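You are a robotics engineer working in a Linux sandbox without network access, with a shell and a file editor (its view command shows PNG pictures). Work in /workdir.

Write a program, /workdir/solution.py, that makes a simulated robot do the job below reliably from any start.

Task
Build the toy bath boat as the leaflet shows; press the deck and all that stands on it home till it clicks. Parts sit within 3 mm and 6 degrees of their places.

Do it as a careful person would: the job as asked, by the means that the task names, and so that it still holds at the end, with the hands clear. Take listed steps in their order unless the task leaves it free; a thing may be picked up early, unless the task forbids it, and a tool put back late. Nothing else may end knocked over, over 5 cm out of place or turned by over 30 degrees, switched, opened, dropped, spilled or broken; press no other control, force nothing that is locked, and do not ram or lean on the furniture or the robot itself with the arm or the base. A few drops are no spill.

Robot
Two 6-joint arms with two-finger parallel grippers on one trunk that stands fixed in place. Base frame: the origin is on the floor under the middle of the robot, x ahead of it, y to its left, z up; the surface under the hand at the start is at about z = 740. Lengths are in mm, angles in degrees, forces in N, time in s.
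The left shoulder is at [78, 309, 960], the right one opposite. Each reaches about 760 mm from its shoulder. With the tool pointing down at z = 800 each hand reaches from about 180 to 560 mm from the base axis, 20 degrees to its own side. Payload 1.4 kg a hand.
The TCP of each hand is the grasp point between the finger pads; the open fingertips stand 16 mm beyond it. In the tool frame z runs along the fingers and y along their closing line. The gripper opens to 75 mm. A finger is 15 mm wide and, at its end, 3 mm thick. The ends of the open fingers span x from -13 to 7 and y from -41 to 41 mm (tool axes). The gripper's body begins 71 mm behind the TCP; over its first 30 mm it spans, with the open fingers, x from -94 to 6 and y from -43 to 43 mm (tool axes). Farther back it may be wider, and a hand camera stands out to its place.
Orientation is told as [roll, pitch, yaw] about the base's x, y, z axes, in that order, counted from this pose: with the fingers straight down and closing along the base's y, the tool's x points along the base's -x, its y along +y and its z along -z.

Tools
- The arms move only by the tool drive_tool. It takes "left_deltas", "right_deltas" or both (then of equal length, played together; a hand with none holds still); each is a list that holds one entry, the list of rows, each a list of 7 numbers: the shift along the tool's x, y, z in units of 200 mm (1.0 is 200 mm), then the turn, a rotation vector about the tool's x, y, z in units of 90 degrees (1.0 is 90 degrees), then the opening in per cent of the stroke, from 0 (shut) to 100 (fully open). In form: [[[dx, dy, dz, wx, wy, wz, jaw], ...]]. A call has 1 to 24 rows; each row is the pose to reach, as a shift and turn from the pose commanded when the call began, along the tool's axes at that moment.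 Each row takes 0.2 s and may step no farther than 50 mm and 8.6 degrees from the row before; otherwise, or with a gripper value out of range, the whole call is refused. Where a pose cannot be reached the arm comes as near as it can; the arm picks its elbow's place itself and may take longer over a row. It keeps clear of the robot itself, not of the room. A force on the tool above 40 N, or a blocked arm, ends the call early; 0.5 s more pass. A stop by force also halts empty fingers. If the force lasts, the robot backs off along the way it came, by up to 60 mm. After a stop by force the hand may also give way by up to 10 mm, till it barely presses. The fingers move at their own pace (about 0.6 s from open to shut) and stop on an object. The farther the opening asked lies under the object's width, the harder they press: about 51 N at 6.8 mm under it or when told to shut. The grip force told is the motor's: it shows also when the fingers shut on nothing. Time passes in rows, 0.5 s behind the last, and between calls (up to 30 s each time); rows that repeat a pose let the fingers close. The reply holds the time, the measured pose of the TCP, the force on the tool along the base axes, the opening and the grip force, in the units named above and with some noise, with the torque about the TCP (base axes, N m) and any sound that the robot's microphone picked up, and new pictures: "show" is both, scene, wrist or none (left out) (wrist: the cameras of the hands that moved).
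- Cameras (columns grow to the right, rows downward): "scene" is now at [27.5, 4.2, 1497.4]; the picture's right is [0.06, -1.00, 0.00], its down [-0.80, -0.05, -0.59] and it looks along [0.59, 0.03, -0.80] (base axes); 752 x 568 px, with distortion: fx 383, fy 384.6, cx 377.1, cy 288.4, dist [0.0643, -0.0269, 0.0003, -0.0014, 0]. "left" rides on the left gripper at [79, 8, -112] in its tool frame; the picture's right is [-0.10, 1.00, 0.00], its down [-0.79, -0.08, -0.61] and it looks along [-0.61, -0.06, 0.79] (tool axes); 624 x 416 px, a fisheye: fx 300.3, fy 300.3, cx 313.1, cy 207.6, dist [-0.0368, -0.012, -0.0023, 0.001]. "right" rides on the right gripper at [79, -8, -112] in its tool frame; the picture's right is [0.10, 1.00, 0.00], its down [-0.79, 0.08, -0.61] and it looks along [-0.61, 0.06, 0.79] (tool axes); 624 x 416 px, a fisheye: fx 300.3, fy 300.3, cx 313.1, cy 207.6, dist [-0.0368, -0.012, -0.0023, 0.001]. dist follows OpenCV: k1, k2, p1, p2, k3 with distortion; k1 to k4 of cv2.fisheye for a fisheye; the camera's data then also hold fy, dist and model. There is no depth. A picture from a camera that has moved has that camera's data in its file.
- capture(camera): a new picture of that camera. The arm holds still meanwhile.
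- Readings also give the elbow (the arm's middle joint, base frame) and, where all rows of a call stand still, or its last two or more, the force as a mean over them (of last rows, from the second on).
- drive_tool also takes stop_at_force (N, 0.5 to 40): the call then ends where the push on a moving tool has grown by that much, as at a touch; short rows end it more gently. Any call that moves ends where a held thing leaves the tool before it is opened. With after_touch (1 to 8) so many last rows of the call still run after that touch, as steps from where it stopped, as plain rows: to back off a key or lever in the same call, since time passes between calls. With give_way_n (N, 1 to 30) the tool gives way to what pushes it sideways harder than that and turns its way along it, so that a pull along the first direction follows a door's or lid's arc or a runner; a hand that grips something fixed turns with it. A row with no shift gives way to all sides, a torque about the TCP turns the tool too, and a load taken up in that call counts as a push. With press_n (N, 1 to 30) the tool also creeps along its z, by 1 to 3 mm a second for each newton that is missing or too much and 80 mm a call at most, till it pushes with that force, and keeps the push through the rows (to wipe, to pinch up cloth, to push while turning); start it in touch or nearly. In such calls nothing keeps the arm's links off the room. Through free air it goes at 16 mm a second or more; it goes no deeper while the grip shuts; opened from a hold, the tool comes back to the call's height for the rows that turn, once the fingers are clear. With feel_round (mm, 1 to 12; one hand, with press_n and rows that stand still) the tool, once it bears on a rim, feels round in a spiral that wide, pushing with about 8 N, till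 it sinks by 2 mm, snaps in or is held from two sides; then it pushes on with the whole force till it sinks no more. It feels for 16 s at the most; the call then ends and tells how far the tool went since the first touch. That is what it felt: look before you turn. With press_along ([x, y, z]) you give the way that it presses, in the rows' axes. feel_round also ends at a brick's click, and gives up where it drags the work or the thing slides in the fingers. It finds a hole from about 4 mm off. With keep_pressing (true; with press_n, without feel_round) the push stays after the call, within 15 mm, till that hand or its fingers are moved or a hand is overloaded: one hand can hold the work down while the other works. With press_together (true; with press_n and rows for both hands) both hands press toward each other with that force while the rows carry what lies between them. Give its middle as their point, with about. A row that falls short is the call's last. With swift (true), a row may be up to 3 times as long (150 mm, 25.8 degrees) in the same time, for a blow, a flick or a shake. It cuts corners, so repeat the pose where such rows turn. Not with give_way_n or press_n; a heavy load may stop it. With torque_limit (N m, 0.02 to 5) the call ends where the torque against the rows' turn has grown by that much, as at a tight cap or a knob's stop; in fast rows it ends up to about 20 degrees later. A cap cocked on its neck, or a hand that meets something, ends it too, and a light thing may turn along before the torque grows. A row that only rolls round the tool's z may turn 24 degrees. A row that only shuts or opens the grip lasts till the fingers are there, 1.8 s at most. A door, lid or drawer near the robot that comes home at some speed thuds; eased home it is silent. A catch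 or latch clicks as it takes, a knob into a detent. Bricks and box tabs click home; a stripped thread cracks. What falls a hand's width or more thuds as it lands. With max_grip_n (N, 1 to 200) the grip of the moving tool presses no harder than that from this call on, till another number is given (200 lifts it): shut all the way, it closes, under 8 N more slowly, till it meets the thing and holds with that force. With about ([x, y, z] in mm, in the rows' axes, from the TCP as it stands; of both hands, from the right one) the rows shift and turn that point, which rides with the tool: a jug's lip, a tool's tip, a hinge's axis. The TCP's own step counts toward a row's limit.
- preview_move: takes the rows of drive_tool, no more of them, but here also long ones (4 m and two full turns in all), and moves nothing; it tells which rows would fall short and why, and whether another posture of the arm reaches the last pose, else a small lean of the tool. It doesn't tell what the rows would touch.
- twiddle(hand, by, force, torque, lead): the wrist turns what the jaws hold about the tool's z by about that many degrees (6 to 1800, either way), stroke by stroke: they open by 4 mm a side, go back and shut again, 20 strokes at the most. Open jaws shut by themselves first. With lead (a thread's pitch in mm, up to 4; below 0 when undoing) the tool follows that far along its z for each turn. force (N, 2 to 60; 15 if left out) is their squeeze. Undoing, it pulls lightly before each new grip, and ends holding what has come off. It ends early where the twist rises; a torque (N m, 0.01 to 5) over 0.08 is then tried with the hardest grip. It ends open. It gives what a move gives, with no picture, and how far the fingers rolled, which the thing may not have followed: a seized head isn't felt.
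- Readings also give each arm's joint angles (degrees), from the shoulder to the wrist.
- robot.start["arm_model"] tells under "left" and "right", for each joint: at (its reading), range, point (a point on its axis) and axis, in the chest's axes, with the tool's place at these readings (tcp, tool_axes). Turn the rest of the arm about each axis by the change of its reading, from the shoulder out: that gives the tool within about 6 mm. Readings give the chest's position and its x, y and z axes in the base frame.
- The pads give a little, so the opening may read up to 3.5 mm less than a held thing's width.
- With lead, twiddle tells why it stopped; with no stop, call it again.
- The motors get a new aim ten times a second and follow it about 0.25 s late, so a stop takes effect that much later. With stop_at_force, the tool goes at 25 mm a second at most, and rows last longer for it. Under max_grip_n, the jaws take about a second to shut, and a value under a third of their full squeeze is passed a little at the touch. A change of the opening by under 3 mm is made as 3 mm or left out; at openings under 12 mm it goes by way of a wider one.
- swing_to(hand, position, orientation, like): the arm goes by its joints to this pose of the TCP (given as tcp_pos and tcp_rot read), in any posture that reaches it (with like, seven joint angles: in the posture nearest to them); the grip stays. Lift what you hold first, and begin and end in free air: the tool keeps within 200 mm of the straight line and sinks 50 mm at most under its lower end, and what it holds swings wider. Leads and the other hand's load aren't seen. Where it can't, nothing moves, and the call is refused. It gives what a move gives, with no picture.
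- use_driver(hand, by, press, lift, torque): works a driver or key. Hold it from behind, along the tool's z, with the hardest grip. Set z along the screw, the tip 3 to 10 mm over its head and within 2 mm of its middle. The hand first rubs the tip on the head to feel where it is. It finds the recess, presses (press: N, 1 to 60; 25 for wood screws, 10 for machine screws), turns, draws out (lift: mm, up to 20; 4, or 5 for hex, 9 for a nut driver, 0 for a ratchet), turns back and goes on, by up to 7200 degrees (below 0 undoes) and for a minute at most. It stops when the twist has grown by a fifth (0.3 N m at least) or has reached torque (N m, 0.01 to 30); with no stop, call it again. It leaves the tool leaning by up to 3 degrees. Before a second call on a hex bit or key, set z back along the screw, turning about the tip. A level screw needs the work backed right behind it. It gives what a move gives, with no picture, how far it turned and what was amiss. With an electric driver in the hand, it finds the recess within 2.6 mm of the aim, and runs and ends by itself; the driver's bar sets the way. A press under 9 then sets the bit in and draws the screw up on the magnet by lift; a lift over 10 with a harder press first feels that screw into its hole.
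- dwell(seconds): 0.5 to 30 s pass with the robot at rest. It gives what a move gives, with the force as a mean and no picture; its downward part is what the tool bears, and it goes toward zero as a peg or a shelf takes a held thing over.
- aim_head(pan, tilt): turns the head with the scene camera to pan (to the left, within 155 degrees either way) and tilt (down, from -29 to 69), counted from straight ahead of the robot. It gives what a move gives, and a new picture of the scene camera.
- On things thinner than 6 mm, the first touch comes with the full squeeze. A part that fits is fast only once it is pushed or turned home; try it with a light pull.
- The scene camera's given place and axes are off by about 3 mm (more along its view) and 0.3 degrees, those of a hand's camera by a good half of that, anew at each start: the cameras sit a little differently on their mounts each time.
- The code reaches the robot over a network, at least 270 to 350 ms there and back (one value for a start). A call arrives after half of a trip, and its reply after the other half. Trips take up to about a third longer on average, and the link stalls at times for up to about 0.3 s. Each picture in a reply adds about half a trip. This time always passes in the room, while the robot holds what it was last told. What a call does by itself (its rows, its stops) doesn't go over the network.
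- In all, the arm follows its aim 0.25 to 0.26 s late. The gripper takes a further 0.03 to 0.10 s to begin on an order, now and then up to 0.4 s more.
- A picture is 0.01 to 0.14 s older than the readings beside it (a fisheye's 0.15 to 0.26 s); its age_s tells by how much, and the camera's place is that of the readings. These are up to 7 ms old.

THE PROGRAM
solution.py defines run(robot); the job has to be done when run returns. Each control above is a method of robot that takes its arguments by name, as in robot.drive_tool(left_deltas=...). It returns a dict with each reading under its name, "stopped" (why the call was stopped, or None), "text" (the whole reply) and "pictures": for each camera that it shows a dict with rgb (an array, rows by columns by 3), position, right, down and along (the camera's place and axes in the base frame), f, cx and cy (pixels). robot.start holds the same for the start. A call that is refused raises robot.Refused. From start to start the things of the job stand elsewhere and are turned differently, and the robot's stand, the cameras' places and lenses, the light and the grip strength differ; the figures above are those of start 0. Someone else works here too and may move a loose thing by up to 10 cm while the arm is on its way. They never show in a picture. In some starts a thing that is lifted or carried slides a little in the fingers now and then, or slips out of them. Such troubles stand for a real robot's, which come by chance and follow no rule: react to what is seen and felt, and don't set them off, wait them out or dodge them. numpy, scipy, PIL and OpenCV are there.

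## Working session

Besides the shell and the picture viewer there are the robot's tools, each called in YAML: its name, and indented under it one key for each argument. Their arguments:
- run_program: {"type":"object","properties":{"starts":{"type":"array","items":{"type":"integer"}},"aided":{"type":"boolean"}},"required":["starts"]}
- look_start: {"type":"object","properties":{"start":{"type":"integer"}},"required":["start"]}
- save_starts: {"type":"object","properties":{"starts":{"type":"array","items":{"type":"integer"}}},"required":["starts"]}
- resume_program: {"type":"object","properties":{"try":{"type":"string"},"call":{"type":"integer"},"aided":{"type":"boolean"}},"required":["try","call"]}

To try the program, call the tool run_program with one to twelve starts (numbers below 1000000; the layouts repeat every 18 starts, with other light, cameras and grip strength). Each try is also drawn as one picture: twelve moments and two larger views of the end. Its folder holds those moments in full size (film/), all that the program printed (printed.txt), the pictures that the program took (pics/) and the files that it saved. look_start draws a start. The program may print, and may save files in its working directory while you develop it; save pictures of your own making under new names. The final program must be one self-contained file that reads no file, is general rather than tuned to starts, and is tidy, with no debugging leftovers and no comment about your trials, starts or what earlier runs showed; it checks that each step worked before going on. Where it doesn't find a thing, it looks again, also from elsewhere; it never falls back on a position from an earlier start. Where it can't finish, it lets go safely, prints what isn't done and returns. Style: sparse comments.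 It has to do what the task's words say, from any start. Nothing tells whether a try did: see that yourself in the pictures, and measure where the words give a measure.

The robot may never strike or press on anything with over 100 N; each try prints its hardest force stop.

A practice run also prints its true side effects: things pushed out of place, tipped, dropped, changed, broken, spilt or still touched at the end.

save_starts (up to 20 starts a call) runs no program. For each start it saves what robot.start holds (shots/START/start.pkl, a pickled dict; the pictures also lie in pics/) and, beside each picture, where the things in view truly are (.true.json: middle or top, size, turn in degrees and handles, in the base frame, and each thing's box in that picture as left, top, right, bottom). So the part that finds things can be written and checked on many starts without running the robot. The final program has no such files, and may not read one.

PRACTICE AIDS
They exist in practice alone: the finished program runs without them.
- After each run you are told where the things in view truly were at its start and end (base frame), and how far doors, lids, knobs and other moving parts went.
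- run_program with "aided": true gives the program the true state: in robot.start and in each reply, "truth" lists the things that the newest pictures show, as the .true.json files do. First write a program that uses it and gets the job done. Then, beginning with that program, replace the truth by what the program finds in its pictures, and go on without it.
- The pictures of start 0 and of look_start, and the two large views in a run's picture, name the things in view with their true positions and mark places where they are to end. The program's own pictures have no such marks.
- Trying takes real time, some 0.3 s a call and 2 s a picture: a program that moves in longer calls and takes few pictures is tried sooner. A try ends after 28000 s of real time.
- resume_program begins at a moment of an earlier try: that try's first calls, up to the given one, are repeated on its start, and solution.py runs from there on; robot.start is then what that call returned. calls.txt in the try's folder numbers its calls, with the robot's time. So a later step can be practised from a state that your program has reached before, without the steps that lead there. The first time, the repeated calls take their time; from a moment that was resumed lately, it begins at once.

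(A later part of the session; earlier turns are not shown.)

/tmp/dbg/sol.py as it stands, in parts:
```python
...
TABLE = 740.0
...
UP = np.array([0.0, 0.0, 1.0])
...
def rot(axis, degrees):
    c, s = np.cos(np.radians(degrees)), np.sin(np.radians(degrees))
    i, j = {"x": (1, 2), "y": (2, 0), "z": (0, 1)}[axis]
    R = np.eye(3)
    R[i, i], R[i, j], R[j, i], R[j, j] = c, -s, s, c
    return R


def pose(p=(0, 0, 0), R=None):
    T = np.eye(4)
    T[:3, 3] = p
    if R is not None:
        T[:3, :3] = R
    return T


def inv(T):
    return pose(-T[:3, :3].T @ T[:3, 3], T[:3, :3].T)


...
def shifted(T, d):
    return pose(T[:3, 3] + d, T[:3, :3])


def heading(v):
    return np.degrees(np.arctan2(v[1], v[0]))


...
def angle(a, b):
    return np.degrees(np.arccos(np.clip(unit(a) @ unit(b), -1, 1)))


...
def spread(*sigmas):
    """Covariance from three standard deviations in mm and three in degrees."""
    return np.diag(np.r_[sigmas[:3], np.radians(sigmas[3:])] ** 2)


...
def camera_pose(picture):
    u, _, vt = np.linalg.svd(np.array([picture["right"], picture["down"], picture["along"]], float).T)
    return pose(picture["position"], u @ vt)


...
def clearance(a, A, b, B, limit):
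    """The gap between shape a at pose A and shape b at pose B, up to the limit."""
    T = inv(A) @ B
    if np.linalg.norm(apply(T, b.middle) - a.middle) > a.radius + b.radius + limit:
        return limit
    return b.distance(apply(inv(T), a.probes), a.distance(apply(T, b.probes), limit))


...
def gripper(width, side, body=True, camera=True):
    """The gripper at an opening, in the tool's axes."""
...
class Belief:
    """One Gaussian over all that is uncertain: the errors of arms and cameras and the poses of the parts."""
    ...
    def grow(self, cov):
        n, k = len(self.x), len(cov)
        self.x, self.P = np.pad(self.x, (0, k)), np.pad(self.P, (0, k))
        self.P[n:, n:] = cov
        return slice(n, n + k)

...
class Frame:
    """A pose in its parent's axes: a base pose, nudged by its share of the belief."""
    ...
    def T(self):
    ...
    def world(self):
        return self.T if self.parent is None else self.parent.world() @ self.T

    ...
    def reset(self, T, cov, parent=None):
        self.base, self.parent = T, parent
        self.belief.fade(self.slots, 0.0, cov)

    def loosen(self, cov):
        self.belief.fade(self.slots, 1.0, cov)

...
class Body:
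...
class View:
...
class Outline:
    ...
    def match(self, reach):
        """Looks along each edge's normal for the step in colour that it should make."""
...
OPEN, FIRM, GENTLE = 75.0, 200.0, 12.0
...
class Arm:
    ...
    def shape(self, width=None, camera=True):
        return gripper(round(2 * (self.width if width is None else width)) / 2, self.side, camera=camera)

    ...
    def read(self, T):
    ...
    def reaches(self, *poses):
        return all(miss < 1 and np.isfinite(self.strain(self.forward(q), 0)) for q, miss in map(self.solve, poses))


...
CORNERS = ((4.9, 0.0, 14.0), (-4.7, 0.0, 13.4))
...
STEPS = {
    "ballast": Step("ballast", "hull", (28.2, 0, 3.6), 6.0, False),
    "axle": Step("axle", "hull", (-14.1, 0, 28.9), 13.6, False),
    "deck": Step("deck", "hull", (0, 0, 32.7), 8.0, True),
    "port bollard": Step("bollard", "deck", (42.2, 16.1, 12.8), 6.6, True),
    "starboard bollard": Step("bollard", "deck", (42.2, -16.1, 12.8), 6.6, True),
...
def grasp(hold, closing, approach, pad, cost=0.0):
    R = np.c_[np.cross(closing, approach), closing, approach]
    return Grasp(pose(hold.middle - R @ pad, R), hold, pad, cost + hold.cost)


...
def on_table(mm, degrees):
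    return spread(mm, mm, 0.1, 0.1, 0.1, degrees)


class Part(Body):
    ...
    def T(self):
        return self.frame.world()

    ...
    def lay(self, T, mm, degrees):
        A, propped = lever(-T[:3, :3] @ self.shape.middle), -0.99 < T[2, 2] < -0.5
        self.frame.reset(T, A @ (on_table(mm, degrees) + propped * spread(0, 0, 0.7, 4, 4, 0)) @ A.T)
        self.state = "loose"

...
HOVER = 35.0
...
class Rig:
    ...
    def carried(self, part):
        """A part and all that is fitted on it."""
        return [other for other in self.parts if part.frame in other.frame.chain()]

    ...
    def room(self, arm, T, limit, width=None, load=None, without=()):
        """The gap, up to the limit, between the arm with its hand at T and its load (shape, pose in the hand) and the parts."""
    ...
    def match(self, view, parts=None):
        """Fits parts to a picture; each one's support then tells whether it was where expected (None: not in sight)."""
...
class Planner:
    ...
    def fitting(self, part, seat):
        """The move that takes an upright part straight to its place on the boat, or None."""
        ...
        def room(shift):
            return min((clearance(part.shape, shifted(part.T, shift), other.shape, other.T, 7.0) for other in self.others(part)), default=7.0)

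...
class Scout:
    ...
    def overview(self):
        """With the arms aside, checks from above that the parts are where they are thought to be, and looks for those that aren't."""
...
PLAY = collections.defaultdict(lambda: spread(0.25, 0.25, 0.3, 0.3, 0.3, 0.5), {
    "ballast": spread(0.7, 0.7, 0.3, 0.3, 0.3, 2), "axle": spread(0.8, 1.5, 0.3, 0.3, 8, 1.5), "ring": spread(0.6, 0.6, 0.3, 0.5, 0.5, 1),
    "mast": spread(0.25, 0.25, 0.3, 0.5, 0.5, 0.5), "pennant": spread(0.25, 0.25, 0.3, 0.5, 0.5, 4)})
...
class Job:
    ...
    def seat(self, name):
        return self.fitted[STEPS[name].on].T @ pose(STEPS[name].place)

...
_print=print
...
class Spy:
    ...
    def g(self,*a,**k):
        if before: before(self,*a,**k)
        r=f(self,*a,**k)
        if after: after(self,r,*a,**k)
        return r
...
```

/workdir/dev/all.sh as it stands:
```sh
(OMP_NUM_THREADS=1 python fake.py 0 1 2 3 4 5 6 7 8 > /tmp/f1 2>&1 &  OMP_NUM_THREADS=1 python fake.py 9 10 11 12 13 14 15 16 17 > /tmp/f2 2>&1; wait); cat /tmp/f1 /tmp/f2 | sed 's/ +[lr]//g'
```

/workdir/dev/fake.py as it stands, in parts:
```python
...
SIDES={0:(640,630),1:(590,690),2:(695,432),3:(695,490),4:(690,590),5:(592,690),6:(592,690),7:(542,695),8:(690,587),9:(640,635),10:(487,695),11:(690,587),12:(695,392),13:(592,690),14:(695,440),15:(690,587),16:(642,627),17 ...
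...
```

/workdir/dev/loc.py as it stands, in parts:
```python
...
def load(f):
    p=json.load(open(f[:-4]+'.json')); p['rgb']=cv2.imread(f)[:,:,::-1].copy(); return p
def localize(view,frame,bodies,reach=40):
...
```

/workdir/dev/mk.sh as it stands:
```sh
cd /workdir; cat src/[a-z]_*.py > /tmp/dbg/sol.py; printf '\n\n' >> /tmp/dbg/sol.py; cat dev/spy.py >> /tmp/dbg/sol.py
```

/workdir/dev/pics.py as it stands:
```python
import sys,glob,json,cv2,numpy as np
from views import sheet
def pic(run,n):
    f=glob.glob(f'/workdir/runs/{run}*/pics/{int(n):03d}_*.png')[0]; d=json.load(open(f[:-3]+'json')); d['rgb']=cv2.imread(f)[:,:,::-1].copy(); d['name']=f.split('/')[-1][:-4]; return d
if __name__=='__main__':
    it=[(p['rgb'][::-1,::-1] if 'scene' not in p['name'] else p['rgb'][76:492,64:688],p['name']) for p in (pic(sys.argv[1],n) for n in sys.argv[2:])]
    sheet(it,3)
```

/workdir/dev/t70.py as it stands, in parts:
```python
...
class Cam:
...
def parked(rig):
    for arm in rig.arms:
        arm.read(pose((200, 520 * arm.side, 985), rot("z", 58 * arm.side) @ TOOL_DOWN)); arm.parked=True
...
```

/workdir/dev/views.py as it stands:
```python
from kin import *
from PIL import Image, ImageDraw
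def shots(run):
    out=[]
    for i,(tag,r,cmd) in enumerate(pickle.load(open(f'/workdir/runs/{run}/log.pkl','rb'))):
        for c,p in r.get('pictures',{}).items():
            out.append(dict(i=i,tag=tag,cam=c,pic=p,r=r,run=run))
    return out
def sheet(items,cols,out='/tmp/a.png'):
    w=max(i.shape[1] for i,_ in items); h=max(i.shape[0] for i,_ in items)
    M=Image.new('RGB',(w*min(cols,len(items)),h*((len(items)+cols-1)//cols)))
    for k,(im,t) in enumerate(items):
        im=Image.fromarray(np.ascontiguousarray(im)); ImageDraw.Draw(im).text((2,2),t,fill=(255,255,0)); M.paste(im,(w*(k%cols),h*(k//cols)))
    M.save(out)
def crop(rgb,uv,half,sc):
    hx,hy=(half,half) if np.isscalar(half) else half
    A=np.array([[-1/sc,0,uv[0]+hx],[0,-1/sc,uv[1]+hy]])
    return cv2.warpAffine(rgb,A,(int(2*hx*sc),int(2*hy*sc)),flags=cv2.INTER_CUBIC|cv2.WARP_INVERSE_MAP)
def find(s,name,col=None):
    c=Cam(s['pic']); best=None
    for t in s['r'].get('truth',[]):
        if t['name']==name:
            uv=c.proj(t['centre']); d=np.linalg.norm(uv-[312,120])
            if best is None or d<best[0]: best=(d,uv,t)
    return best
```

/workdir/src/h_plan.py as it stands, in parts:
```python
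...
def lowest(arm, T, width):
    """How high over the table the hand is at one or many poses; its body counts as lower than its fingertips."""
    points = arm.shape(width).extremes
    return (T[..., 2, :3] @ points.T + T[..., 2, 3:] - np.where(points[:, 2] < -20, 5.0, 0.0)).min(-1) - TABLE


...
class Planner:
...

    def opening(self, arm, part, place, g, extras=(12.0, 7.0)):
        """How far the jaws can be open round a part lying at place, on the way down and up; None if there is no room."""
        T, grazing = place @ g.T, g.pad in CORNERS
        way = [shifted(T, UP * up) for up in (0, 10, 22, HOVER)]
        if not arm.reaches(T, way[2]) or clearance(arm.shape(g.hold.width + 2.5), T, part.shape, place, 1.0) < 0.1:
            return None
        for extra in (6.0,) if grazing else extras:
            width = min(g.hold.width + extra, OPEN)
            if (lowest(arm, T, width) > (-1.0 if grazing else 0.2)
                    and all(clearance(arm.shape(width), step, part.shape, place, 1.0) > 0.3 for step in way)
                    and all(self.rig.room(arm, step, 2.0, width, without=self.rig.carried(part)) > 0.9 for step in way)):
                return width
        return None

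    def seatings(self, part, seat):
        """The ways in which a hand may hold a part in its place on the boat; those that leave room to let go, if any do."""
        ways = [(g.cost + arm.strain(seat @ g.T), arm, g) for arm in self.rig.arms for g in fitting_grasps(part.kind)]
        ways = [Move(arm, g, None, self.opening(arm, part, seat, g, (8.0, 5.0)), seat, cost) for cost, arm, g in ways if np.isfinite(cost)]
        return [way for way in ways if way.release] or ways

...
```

```bash
cd /workdir/dev && python pics.py 060_start500 996 999 1004 1011 1014 1019; cat ../src/d_arm.py
```

```text
# ---------------------------------------------------------------- the arms

OPEN, FIRM, GENTLE = 75.0, 200.0, 12.0
JOINT_LOW = np.array([-148.0, -88, 24, -88, 2, -118])
JOINT_HIGH = np.array([173.0, 118, 175, 88, 178, 118])
JOINT_ZERO = np.array([0.0, 0, 90, 0, 90, 0])
LINKS = np.array([[20, 0, 0], [0, 0, 264], [245, 0, 60], [74, 0, 0], [35, 0, 0], [131.3, 0, -44]])
LINK_RADIUS, WRIST_MOTOR = 42.0, 72.0
FLANGE = np.array([[0.0, 0, 1], [0, 1, 0], [-1, 0, 0]])
STIFFNESS = np.radians([80.0, 80, 80, 10, 10, 10]) * 1000
LINK_KG = np.array([1.5, 1.0, 0.4, 0.4, 0.7])
ERROR_SIGMAS = np.r_[0.5, 1.0, 0.6, 3.5, 1.0, 3.5, 0.01, 0.05, 0.1, 0.4, 0.4, 0.2, [0.2] * 6, [4.0] * 3, 0.3, 1.0, [0.7] * 2]
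# The readings make up for most of the shift that comes with a tilt of the wrist; mm for each degree.
MADE_UP = np.outer([3.9, 0, -0.6, 0, 0, 0], np.eye(6)[3])
ERROR_REST = spread(0.4, 0.4, 0.4, 0.1, 0.1, 0.12)
PLATFORM_FRONT, PLATFORM_TOP = 154.0, 893.0
HAND_CORNERS = np.r_[box(78, 96, -23, 23, -138, -112), box(-97, 6, -44, 44, -86, -60), box(-77, -10, -33, 33, -212, -210)[:4], [(0, 0, FINGERTIP)]]


def platform_gap(T):
    """How far the hand, at one or many poses, keeps from the platform that the arms stand on."""
    X = T[..., :3, :3] @ HAND_CORNERS.T + T[..., :3, 3:]
    return np.maximum(X[..., 0, :] - PLATFORM_FRONT, X[..., 2, :] - PLATFORM_TOP).min(-1)


class Arm:
    """Kinematics of one arm, and a linear model of how its true pose differs from the one it reads."""

    def __init__(self, name, belief):
        self.name, self.side, self.belief = name, 1 if name == "left" else -1, belief
        self.foot = np.array([60.0, 300.0 * self.side, 960.0])
        self.signs = np.array([-self.side, 1, 1, 1, self.side, -self.side])
        self.rest = belief.grow(ERROR_REST)
        slots = slice(self.rest.start, belief.grow(np.diag(ERROR_SIGMAS ** 2)).stop)
        self.hand = Frame(np.eye(4), None, belief, slots)
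        self.mount = Frame(np.eye(4), self.hand, belief, belief.grow(spread(1.5, 1.0, 1.6, 0.15, 0.15, 0.15)))
        self.q = self.angles = self.reading = self.aim = self.width = self.force = self.load = None
        self.jaw, self.squeeze, self.parked, self.adrift = OPEN, FIRM, False, False

    def skeleton(self, q):
        """Axes and places of the joints, and the tool's pose."""
        R, p, axes, places = np.eye(3), self.foot, [], []
        for axis, sign, degrees, link in zip("zyyyzx", self.signs, q - JOINT_ZERO, LINKS):
            axes.append(sign * R[:, "xyz".index(axis)])
            places.append(p)
            R = R @ rot(axis, sign * degrees)
            p = p + R @ link
        return np.array(axes), np.array(places), pose(p, R @ FLANGE)

    def forward(self, q):
        return self.skeleton(q)[2]

    def joints(self, T, least_elbow=14.0):
        """Joint angles for one or many tool poses; the elbow comes out at its least where the pose is too far."""
        R = T[..., :3, :3]
        wrist = T[..., :3, 3] - 44 * R[..., 0] - 166.3 * R[..., 2] - self.foot
        pan = np.arctan2(wrist[..., 1], wrist[..., 0])
        c, s = np.cos(pan)[..., None], np.sin(pan)[..., None]
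        out, side = c * R[..., 0, :] + s * R[..., 1, :], c * R[..., 1, :] - s * R[..., 0, :]
        pitch = np.arctan2(-R[..., 2, 2], out[..., 2])
        r = np.hypot(wrist[..., 0], wrist[..., 1]) - 20 - 74 * np.cos(pitch)
        z = wrist[..., 2] + 74 * np.sin(pitch)
        upper, lower = 264.0, np.hypot(245, 60)
        bend = np.arccos(np.clip((r * r + z * z - upper ** 2 - lower ** 2) / (2 * upper * lower), -1, 1))
        bend = np.maximum(bend, np.radians(least_elbow) - np.arctan2(60, 245))
        shoulder = np.arctan2(r, z) - np.arctan2(lower * np.sin(bend), upper + lower * np.cos(bend))
        elbow = bend + np.arctan2(60, 245) - np.pi / 2
        q = np.stack([pan, shoulder, elbow, pitch - shoulder - elbow, np.arcsin(np.clip(side[..., 2], -1, 1)),
                      np.arctan2(side[..., 0], side[..., 1])], -1)
        return wrap(np.degrees(q)) * self.signs + JOINT_ZERO

    def nearest(self, T):
        """Joint angles within the limits that come near a pose."""
        return np.clip(self.joints(T, JOINT_LOW[2] + 1), JOINT_LOW + 1, JOINT_HIGH - 1)

    def strain(self, T, margin=1.0):
        """What poses cost for lying near the joints' limits or close to the robot; infinite beyond them."""
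        q = self.joints(T)
        room = np.minimum(q - JOINT_LOW, JOINT_HIGH - q)
        cost = (np.maximum(1 - room / [30, 20, 55, 20, 30, 25], 0) ** 2 * 3).sum(-1)
        wrist = T[..., :3, 3] - 44 * T[..., :3, 0] - 166 * T[..., :3, 2]
        cramped = (np.linalg.norm((wrist - self.foot)[..., :2], axis=-1) < 150) | (wrist[..., 0] < 130) | (platform_gap(T) < 22)
        motor = wrist[..., 2] + WRIST_MOTOR * np.sin(np.radians(q[..., 1:4].sum(-1)))
        return np.where((room.min(-1) > margin) & ~cramped & (motor > TABLE + LINK_RADIUS + 5), cost, np.inf)

    def pushing(self, T, force):
        """The pose to command so that the tool, held up at T, pushes with this force."""
        q = self.joints(T)
        return self.forward(q + np.degrees(self.jacobian(q)[:3].T @ force) / STIFFNESS)

    def shape(self, width=None, camera=True):
        return gripper(round(2 * (self.width if width is None else width)) / 2, self.side, camera=camera)

    def forearm(self, T):
        """Points along the middle of the links between elbow and hand, and of the motor that stands out from the wrist."""
        axes, places, _ = self.skeleton(self.nearest(T))
        links = [np.linspace(a, b, n) for a, b, n in zip(places[2:], places[3:], (10, 4, 3))]
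        return np.concatenate(links + [np.linspace(places[4], places[4] + WRIST_MOTOR * self.side * axes[4], 4)])

    def jacobian(self, q):
        axes, places, T = self.skeleton(q)
        return np.radians(np.r_[np.cross(axes, T[:3, 3] - places).T, axes.T])

    def error_terms(self, q):
        axes, places, T = self.skeleton(q)
        J = self.jacobian(q)
        centres = np.array([places[1:3].mean(0), places[2:4].mean(0), places[4], places[5], apply(T, [-34, 0, -80])])
        sag = np.array([axes[j] @ np.cross(LINK_KG[max(j - 1, 0):] @ (centres[max(j - 1, 0):] - places[j]), -UP) for j in range(6)]) / 102
        lean = np.radians(np.r_[np.cross(np.eye(3), T[:3, 3] - self.foot).T, np.eye(3)])[:, :2]
        lengths = np.r_[unit(np.diff(places[1:4], axis=0)).T, np.zeros((3, 2))]
        return np.c_[np.eye(6), J + MADE_UP, J * sag, J * np.radians(q - [0, 30, 100, 40, 90, 0]), np.eye(6)[:, :3], lean, lengths]

    def offsets(self, q):
        """How far the joints truly lie off these readings; this grows fast as the arm stretches."""
        return np.linalg.solve(self.jacobian(q), self.error_terms(q) @ self.belief.x[self.hand.slots])

    def read(self, T):
        q = self.nearest(T)
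        if self.q is not None:
            keep = np.exp(-np.abs(q - self.q).max() / 60 - 0.002)
            self.belief.fade(self.rest, keep, (1 - keep ** 2) * ERROR_REST)
        self.q, self.reading, self.hand.gain = q, T, self.error_terms(q)
        true = T @ inv(self.forward(q)) @ self.forward(q + self.offsets(q))
        self.hand.base = nudge(true, -self.hand.gain @ self.belief.x[self.hand.slots])

    def solve(self, T):
        """The readings with which the tool truly is at T or as near as it safely gets, and the miss in mm."""
        reading = T
        for _ in range(10):
            q = self.nearest(reading)
            while abs((offsets := self.offsets(q))[2]) > 21 and q[2] < 70:
                q += [0, -1, 2, -1, 0, 0]
            miss = gap(T, self.forward(q + offsets))
            reading = nudge(self.forward(q), miss)
            if np.linalg.norm(miss[:3]) < 0.1:
                break
        return q, np.linalg.norm(miss[:3]) + 100 * np.linalg.norm(miss[3:])

    def as_read(self, T):
        return self.forward(self.solve(T)[0])

    def reaches(self, *poses):
        return all(miss < 1 and np.isfinite(self.strain(self.forward(q), 0)) for q, miss in map(self.solve, poses))


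def reading_pose(reply, hand):
    R = Rotation.from_euler("xyz", reply[hand + "_tcp_rot"], degrees=True).as_matrix()
    return pose(reply[hand + "_tcp_pos"], R @ TOOL_DOWN)
```

View /tmp/a.png

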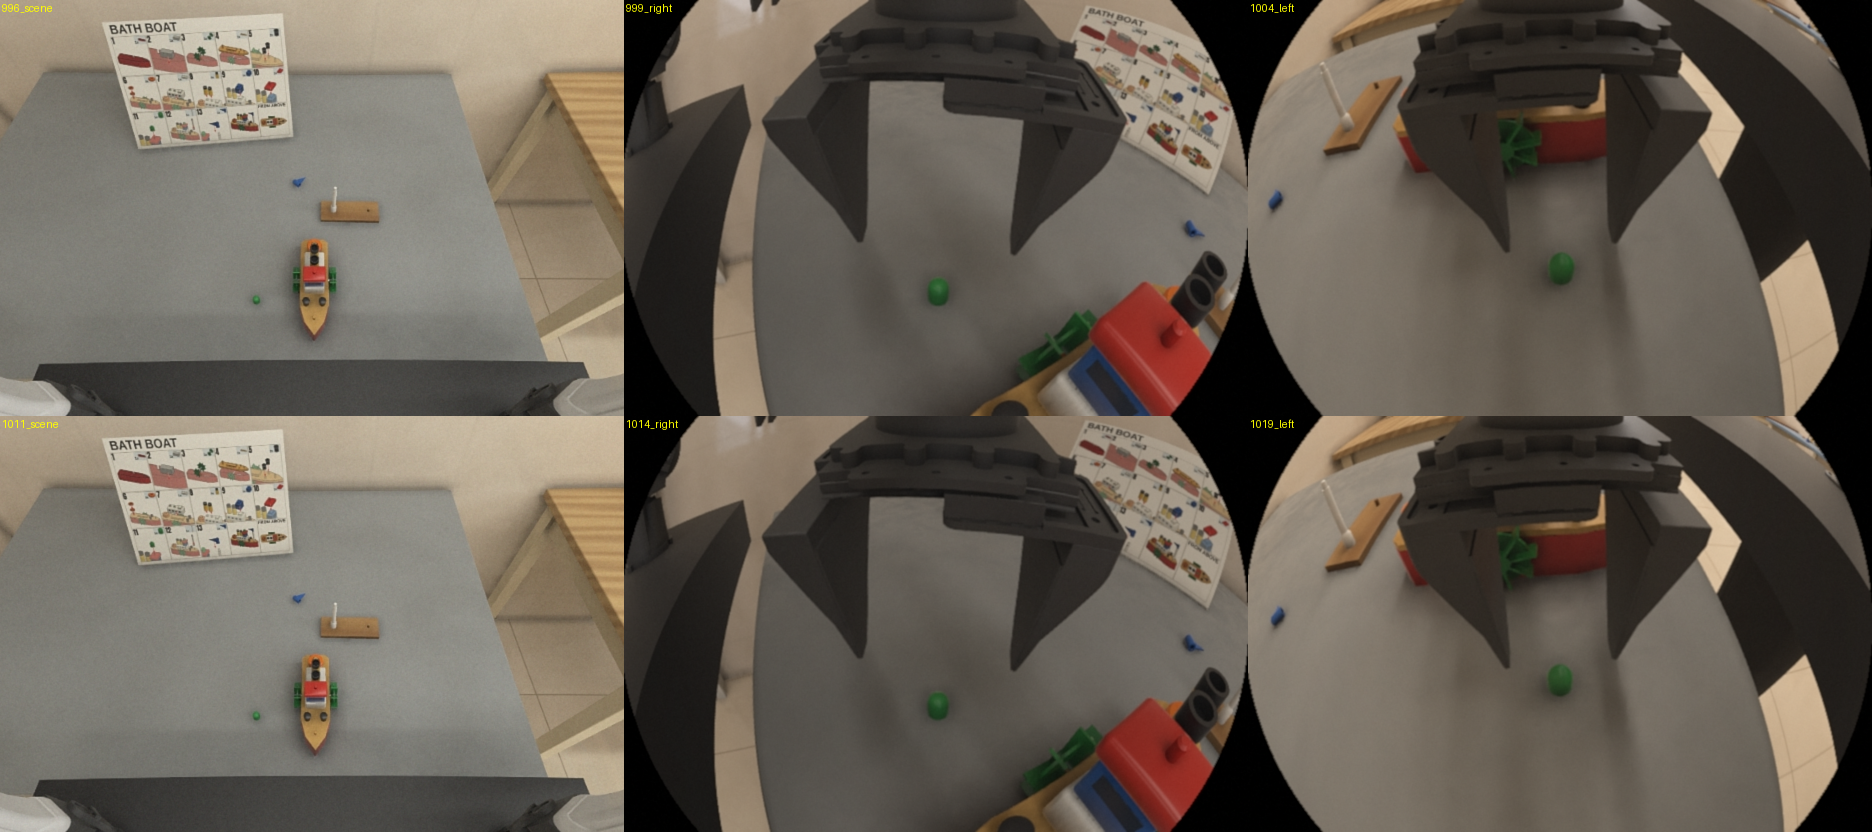

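```bash
cd /workdir/dev && cat loc.py | head -40; cat > t88.py <<'EOF'
from t70 import *
solution.LOG=open('/dev/null','w')
cam=Cam('060_start500'); job=Job(Spy(cam)); rig=job.rig; parked(rig); job.planner.sides=SIDES[cam.layout]
rig.hull.lay(pose((328,0,TABLE),rot('z',180)),8,4); job.fitted['hull']=rig.hull
for name in list(STEPS)[:12]:
    p=next(p for p in rig.parts if p.kind==STEPS[name].kind and p.state=='lost')
    p.frame.reset(pose(STEPS[name].place),PLAY[p.kind],job.fitted[STEPS[name].on].frame); p.state='fitted'; job.fitted[name]=p
for n,m in ((996,1004),(1011,1019)):
    cam.n=n; rig.hull.frame.loosen(on_table(5,3)); rig.head.loosen(spread(0,0,0,0,0,0)); v=job.scout.overview(); rig.match(v); b=next(p for p in rig.parts if p.kind=='beacon')
    solution._print(n,'hull',rig.hull.middle,round(heading(rig.hull.T[:3,0]),1),'beacon',b.middle)
    move=job.planner.fitting(b,job.seat('beacon')); T=b.T@move.grasp.T; arm=move.arm
    solution._print(' plan',arm.name,'tail heading',round(heading(-T[:3,0])),[round(rig.room(arm,shifted(T,UP*h),20,move.opening,without=[b]),1) for h in (0,10,18,35)])
    arm=rig.arms[0]; p=load(f'{cam.dir}/pics/{m}_left.png'); bb=Belief(); mount=arm.mount.base
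    H=Frame(camera_pose(p)@inv(mount),None,bb,bb.grow(spread(15,15,15,5,5,5))); v=View(p,Frame(mount,H),[Body(gripper(50,1,camera=False),H)])
    localize(v,H,[Body(q.shape,Frame(q.T)) for q in rig.known],60); T=H.world()
    solution._print(' seen',T[:3,3],'tail heading',round(heading(-T[:3,0])),'lean',round(angle(T[:3,2],-UP),1),[round(rig.room(arm,shifted(T,-UP*h),20,27,without=[b]),1) for h in (35,25,17,0)])
EOF
python t88.py
```

```text
import sys; sys.path.insert(0,'/workdir'); import json,glob,os
from fake import *
def load(f):
    p=json.load(open(f[:-4]+'.json')); p['rgb']=cv2.imread(f)[:,:,::-1].copy(); return p
def localize(view,frame,bodies,reach=40):
    b=frame.belief; prior=b.x.copy(); sh=[]
    for body in bodies:
        o=Outline(view,body,bodies)
        if o.trust.sum()>8:
            s,sc=o.search(reach,2.0)
            if sc>0.4: sh.append((o,s))
    b.slide(sh,prior)
    ol,P=b.fit([(view,o.body) for o,_ in sh],bodies,(6,4,2),prior)
    ol=[o for o in ol if o.support()>.4]
    ol,P=b.fit([(view,o.body) for o in ol],bodies,(3,2),prior)
    return ol
if __name__=='__main__':
    run=glob.glob('/workdir/runs/'+sys.argv[1])[0]; s=int(run.split('start')[1])%18; hand=sys.argv[2]; last=int(sys.argv[3]); skip=sys.argv[4:]
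    job=world(s); arm=job.rig.arms[HANDS.index(hand)]
    bodies=[Body(p.shape,Frame(p.T)) for p in job.rig.known if p.kind not in skip+['pennant','board']]
    mount=inv(arm.reading)@camera_pose(job.rig.robot.start['pictures'][hand])
    np.set_printoptions(precision=2,suppress=True,linewidth=190)
    for f in sorted(glob.glob(f'{run}/pics/*_{hand}.png'),key=lambda f:int(os.path.basename(f).split('_')[0])):
        n=int(os.path.basename(f).split('_')[0])
        if n>last: break
        p=load(f); b=Belief(); T=camera_pose(p)@inv(mount); H=Frame(T,None,b,b.grow(spread(15,15,15,5,5,5)))
        v=View(p,Frame(mount,H),[Body(gripper(70,arm.side),H)])
        try: ol=localize(v,H,bodies)
        except Exception as e: solution._print(n,'fail'); continue
        q=arm.joints(T); solution._print(n,len(ol),q.round(),'dq',arm.joints(H.T)-q,'gap',gap(H.T,T)*[1,1,1,57.3,57.3,57.3])
996 hull [330.7  -1.9 760. ] 179.9 beacon [310.6 119.8 748.9]
 plan left tail heading -85 [np.float64(3.5), np.float64(2.5), np.float64(2.5), np.float64(2.5)]
 seen [311.5 116.5 793.1] tail heading -88 lean 1.1 [np.float64(-0.9), np.float64(-0.8), np.float64(-1.5), np.float64(-1.3)]
1011 hull [332.6  -4.5 760. ] 179.7 beacon [310.8 119.9 748.9]
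 plan left tail heading -85 [np.float64(4.6), np.float64(5.1), np.float64(5.1), np.float64(5.1)]
 seen [311.  120.6 795.4] tail heading -88 lean 1.3 [np.float64(4.0), np.float64(4.9), np.float64(5.0), np.float64(5.3)]
```

```bash
cd /workdir; cp /tmp/f1 /tmp/f1_old; cp /tmp/f2 /tmp/f2_old; python - <<'EOF'
p='src/h_plan.py'; s=open(p).read()
old=s[s.index('    def opening(self'):s.index('    def seatings(')]
new='''    def opening(self, arm, part, place, g, aboard=False):
        """How far the jaws can be open round a part lying at place, on the way down and up; None if there is no room."""
        T, grazing = place @ g.T, g.pad in CORNERS
        # High over the table the hand has not settled yet, so it keeps farther from things, unless that leaves no way.
        leeway = 0 if aboard else max(0, 8 - 2 * len(part.tried))
        way = [(shifted(T, UP * up), 0.9 + leeway * up / HOVER) for up in (0, 10, 22, HOVER)]
        if not arm.reaches(T, way[2][0]) or clearance(arm.shape(g.hold.width + 2.5), T, part.shape, place, 1.0) < 0.1:
            return None
        for extra in (6.0,) if grazing else (8.0, 5.0) if aboard else (12.0, 7.0):
            width = min(g.hold.width + extra, OPEN)
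            if (lowest(arm, T, width) > (-1.0 if grazing else 0.2)
                    and all(clearance(arm.shape(width), step, part.shape, place, 1.0) > 0.3 for step, _ in way)
                    and all(self.rig.room(arm, step, need + 1, width, without=self.rig.carried(part)) > need for step, need in way)):
                return width
        return None

'''
s=s.replace(old,new)
s=s.replace("self.opening(arm, part, seat, g, (8.0, 5.0))","self.opening(arm, part, seat, g, aboard=True)")
open(p,'w').write(s)
EOF
sh dev/mk.sh; cd dev; timeout 570 sh all.sh > /tmp/new.txt; cat /tmp/f1_old /tmp/f2_old | sed 's/ +[lr]//g; s/ [0-9]*s$//' > /tmp/o.txt; sed 's/ [0-9]*s$//' /tmp/new.txt > /tmp/n.txt; git diff --no-index --word-diff -U0 /tmp/o.txt /tmp/n.txt | cut -c1-500; python t88.py
```

```text
996 hull [330.7  -1.9 760. ] 179.9 beacon [310.6 119.8 748.9]
 plan left tail heading -40 [np.float64(11.0), np.float64(13.7), np.float64(13.7), np.float64(13.7)]
 seen [311.5 116.5 793.1] tail heading -88 lean 1.1 [np.float64(-0.9), np.float64(-0.8), np.float64(-1.5), np.float64(-1.3)]
1011 hull [332.6  -4.5 760. ] 179.7 beacon [310.8 119.9 748.9]
 plan left tail heading -40 [np.float64(11.0), np.float64(15.2), np.float64(15.2), np.float64(15.2)]
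 seen [311.  120.6 795.4] tail heading -88 lean 1.3 [np.float64(4.0), np.float64(4.9), np.float64(5.0), np.float64(5.3)]bash: git: command not found
```

```bash
cd /workdir; ls; ls dev | tail -50; diff /tmp/o.txt /tmp/n.txt | head -80; tail -30 /tmp/new.txt; cat dev/all.sh
```

```text
build.py
dev
pics
runs
shots
solution.py
src
start0
t3.py
t30.py
t31.py
t32.py
t33.py
t34.py
t35.py
t36.py
t37.py
t38.py
t39.py
t4.py
t40.py
t41.py
t5.py
t50.py
t51.py
t52.py
t53.py
t54.py
t55.py
t56.py
t57.py
t6.py
t60.py
t61.py
t62.py
t63.py
t64.py
t7.py
t70.py
t71.py
t72.py
t73.py
t74.py
t8.py
t80.py
t81.py
t82.py
t83.py
t84.py
t85.py
t86.py
t87.py
t88.py
t9.py
tap.py
tilts.py
truth.py
views.py
2c2
< 1 [] hull:r15>15(0.2) ball:l55>55(3.5) axle:l45>45(2.4) deck:r60>60h3(9.6) boll:l30>30(1.2) ring:r50>50p2(3.7) cabi:r55>55(3.5) stac:l21>20(5.5) stac:l30>60(3.1) stac:r5>9(4.1) stac:r45>45(2.6) whee:r55>35p2(2.7) mast:r35>35(1.3) penn:r1>1(11.2) penn:r53>33p5(10.8)
---
> 1 [] hull:r15>15(0.2) ball:l50>50(3.6) axle:l45>45(2.4) deck:r60>60h3(9.6) boll:l30>30(1.2) ring:r50>50p2(3.7) cabi:r55>55(3.5) stac:l21>20(5.5) stac:l30>60(3.1) stac:r5>9(4.1) stac:r45>45(2.6) whee:r55>35p2(2.7) mast:r35>35(1.3) penn:r1>1(11.2) penn:r53>33p5(10.8)
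5c5
< 4 [] ball:r10>10(1.2) cabi:l0>0(1.7) hull:l15>15(1.5) deck:l50>50(5.2) boll:l45>45(1.9) stac:r45>45(4.5) stac:r12>10(4.0) stac:r45>45(2.6) whee:l55>55p2(8.3) whee:l35>55p3(2.4) mast:r30>30(1.1) penn:r49>49p2(14.1) penn:r53>33p5(10.8)
---
> 4 [] ball:r10>10(1.2) cabi:l0>0(1.7) hull:l15>15(1.5) deck:l50>50(5.2) boll:l45>45(1.9) stac:r45>45(4.5) stac:r12>10(4.0) stac:r45>45(2.6) whee:l55>55p2(8.4) whee:l35>55p3(2.4) mast:r30>30(1.1) penn:r49>49p2(14.1) penn:r53>33p5(10.8)
9c9
< 8 [] cabi:r0>0(1.1) hull:r30>30(1.5) axle:l45>45(3.2) deck:l30>30p2(4.9) stac:r45>45(3.2) stac:r45>45(2.8) whee:l55>35p2(3.2) beac:l50>50(2.6) mast:r45>45(2.2) penn:r36>53p6(11.1)
---
> 8 [] cabi:r0>0(1.1) hull:r30>30(1.5) axle:l45>45(3.2) deck:l30>30p2(4.9) stac:r45>45(3.2) stac:r45>45(2.8) whee:r30>52(4.5) beac:l50>50(2.6) mast:r45>45(2.2) penn:r36>53p6(11.1)
0 [] deck:l0>0(3.2) hull:r55>55p2h4(11.0) hull:l5>5(0.0) ball:l40>40(2.8) cabi:r45>45(2.1) stac:r50>40(3.1) stac:r15>17(4.3) stac:r45>45(2.6) whee:r5>5(3.2) whee:r55>35p2(2.7) mast:r30>30(1.3) penn:r53>33p5(13.5) 17s
1 [] hull:r15>15(0.2) ball:l50>50(3.6) axle:l45>45(2.4) deck:r60>60h3(9.6) boll:l30>30(1.2) ring:r50>50p2(3.7) cabi:r55>55(3.5) stac:l21>20(5.5) stac:l30>60(3.1) stac:r5>9(4.1) stac:r45>45(2.6) whee:r55>35p2(2.7) mast:r35>35(1.3) penn:r1>1(11.2) penn:r53>33p5(10.8) 47s
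2 [] stac:r45>45(3.0) beac:r0>0(0.7) hull:l0>0(0.0) ring:l35>35p2(3.0) cabi:l0>0(0.3) stac:l8>0(7.0) stac:l0>0(3.3) stac:l45>45(2.9) whee:l55>55p2(7.7) whee:l35>55p3(2.4) roof:l35>35p2(2.5) mast:l35>35(1.3) penn:l53>33p5(11.6) 52s
3 [] cabi:r0>0(0.8) hull:l0>0(0.0) ball:l25>25(1.2) ring:l50>50p2(4.1) stac:r8>0(4.4) stac:r30>60p2(3.5) DRAG-stack:l78 stac:l56>56p5h2(16.9) stac:l0>0(3.3) stac:l45>45(2.6) whee:l55>35p2(3.5) roof:l35>35p2(2.4) mast:r40>40(1.9) penn:r53>33p5(11.0) 53s
4 [] ball:r10>10(1.2) cabi:l0>0(1.7) hull:l15>15(1.5) deck:l50>50(5.2) boll:l45>45(1.9) stac:r45>45(4.5) stac:r12>10(4.0) stac:r45>45(2.6) whee:l55>55p2(8.4) whee:l35>55p3(2.4) mast:r30>30(1.1) penn:r49>49p2(14.1) penn:r53>33p5(10.8) 10s
5 [] deck:r5>5(2.9) hull:l50>50h3(5.9) hull:r5>5(0.0) ball:r25>25(1.3) boll:l30>30(1.1) stac:r21>20(5.3) stac:r30>60(3.0) stac:r30>60(3.6) whee:r10>10(2.7) whee:r55>35p2(2.5) mast:r45>45(1.9) penn:r19>19p2(12.4) penn:r53>33p5(10.8) 8s
6 [] boll:r0>0(0.6) ring:l0>0(0.6) roof:l10>10(1.4) hull:l20>20(0.4) ball:l25>25(1.1) axle:l25>25(0.9) deck:r40>40(4.5) ring:r50>50p2(4.2) stac:r30>60(3.7) stac:r35>36p2(5.9) stac:r30>60(2.8) whee:r50>50h2(7.5) whee:r55>35p2(2.4) mast:r30>30(1.3) penn:r36>53p6(10.9) 25s
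7 [] ball:l0>0(0.4) ring:l5>5(1.0) whee:l55>35p2(3.5) hull:r15>15(1.5) hull:l0>0(0.0) deck:r30>30(4.0) ring:l35>35p2(2.9) cabi:r5>5(0.6) stac:r30>60(3.0) stac:r10>12(3.9) stac:r45>45(2.7) penn:r36>53p6(11.1) 6s
8 [] cabi:r0>0(1.1) hull:r30>30(1.5) axle:l45>45(3.2) deck:l30>30p2(4.9) stac:r45>45(3.2) stac:r45>45(2.8) whee:r30>52(4.5) beac:l50>50(2.6) mast:r45>45(2.2) penn:r36>53p6(11.1) 5s
9 [] cabi:r10>10(1.2) stac:r8>0(5.0) stac:r9>5(4.9) whee:l0>0(3.5) hull:r45>45h4(4.3) deck:l25>25(3.1) stac:r0>0(4.4) stac:r45>45(3.7) stac:r45>45(2.9) whee:l55>35p2(2.6) beac:r50>50(3.3) penn:r1>1(11.3) penn:r53>33p5(10.8) 26s
10 [] deck:l40>40(4.0) hull:r5>5(0.1) axle:l30>30(2.6) boll:l30>30(1.2) cabi:r10>10(1.2) stac:r9>5(4.0) stac:r45>45(2.9) stac:r45>45(3.3) whee:r55>35p2(2.7) penn:r19>19p2(12.6) penn:r53>33p5(10.8) 46s
11 [] ball:l10>10(0.8) cabi:r5>5(1.1) hull:r25>25(0.5) axle:l50>50p2(5.9) stac:r0>8(4.1) stac:r45>45(2.9) stac:r30>60(3.3) whee:l55>35p2(3.0) mast:r35>35(1.4) penn:r4>4(11.7) penn:r53>33p5(10.8) 12s
12 [] hull:l0>0(1.0) hull:l0>0(0.0) axle:l55>55p5(10.0) deck:l25>25p2(4.0) ring:l30>30p2(2.6) ring:l35>35p2(3.0) cabi:l50>50p2h1(5.6) stac:l0>8(4.0) stac:l45>45(3.2) stac:l21>20(5.2) stac:l30>60(2.9) whee:r20>20(3.2) whee:r35>55p3(2.5) roof:l10>10(1.9) mast:l55>55(2.6) penn:r4>4(11.3) penn:r53>33p5(10.9) 36s
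13 [] boll:l0>0(0.3) ring:r0>0(1.4) hull:r0>0(0.0) deck:l35>35(4.2) stac:l36>35p2(6.1) stac:l30>60(3.1) stac:r45>45(3.6) whee:r25>57(5.2) roof:r30>30p2(2.5) beac:r25>25(1.0) penn:l54>54p5(20.2) penn:r36>53p6(11.8) 27s
14 [] cabi:r0>0(1.2) beac:l0>0(1.2) hull:l0>0(0.0) ball:l45>45(2.3) axle:l30>30(2.3) boll:l35>35(1.2) stac:r12>10(4.6) stac:r50>40(3.6) stac:r52>40p2(7.1) whee:r55>35p2(3.1) penn:l41>41p2(14.0) penn:l53>33p5(10.9) 15s
15 [] stac:l0>8(3.8) beac:r0>0(0.7) hull:l5>5(0.0) ball:l50>50(3.7) axle:l45>45(3.9) deck:r45>45p2(6.0) stac:l5>5(3.5) stac:l45>45(2.9) stac:r23>15p4(9.4) stac:r45>45(2.6) DRAG-wheelhouse:r58 whee:r50>50(5.9) whee:l55>35p2(2.5) DRAG-roof:r66 DRAG-roof:r72 roof:r55>55p2h2(7.5) mast:r30>30(1.2) penn:r6>6(11.3) penn:r53>33p5(10.8) 46s
16 [] deck:l20>20(3.4) cabi:r0>0(1.1) stac:r8>0(4.8) hull:r0>0(0.0) ball:l25>25(1.6) stac:r30>60(3.5) stac:r45>45(2.9) whee:r30>30h2(7.1) whee:r35>55p3(2.4) roof:r35>35p2(2.8) penn:r1>1(11.3) penn:r53>33p5(10.8) 8s
17 [] stac:r17>15(4.6) whee:l55>35p2(3.6) hull:l0>0(1.3) hull:l5>5(0.1) ball:l10>10(1.1) boll:l35>35(1.3) ring:l35>35p2(2.9) cabi:r5>5(0.7) stac:r45>45(3.5) stac:r45>45(2.6) beac:r50>50(2.8) mast:l40>40(1.5) penn:l24>24p5(18.7) penn:l36>53p6(10.8) 9s
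(OMP_NUM_THREADS=1 python fake.py 0 1 2 3 4 5 6 7 8 > /tmp/f1 2>&1 &  OMP_NUM_THREADS=1 python fake.py 9 10 11 12 13 14 15 16 17 > /tmp/f2 2>&1; wait); cat /tmp/f1 /tmp/f2 | sed 's/ +[lr]//g'
```

```bash
cd /workdir; cmp solution.py dev/sol_060.py && echo same
```

```text
same
```

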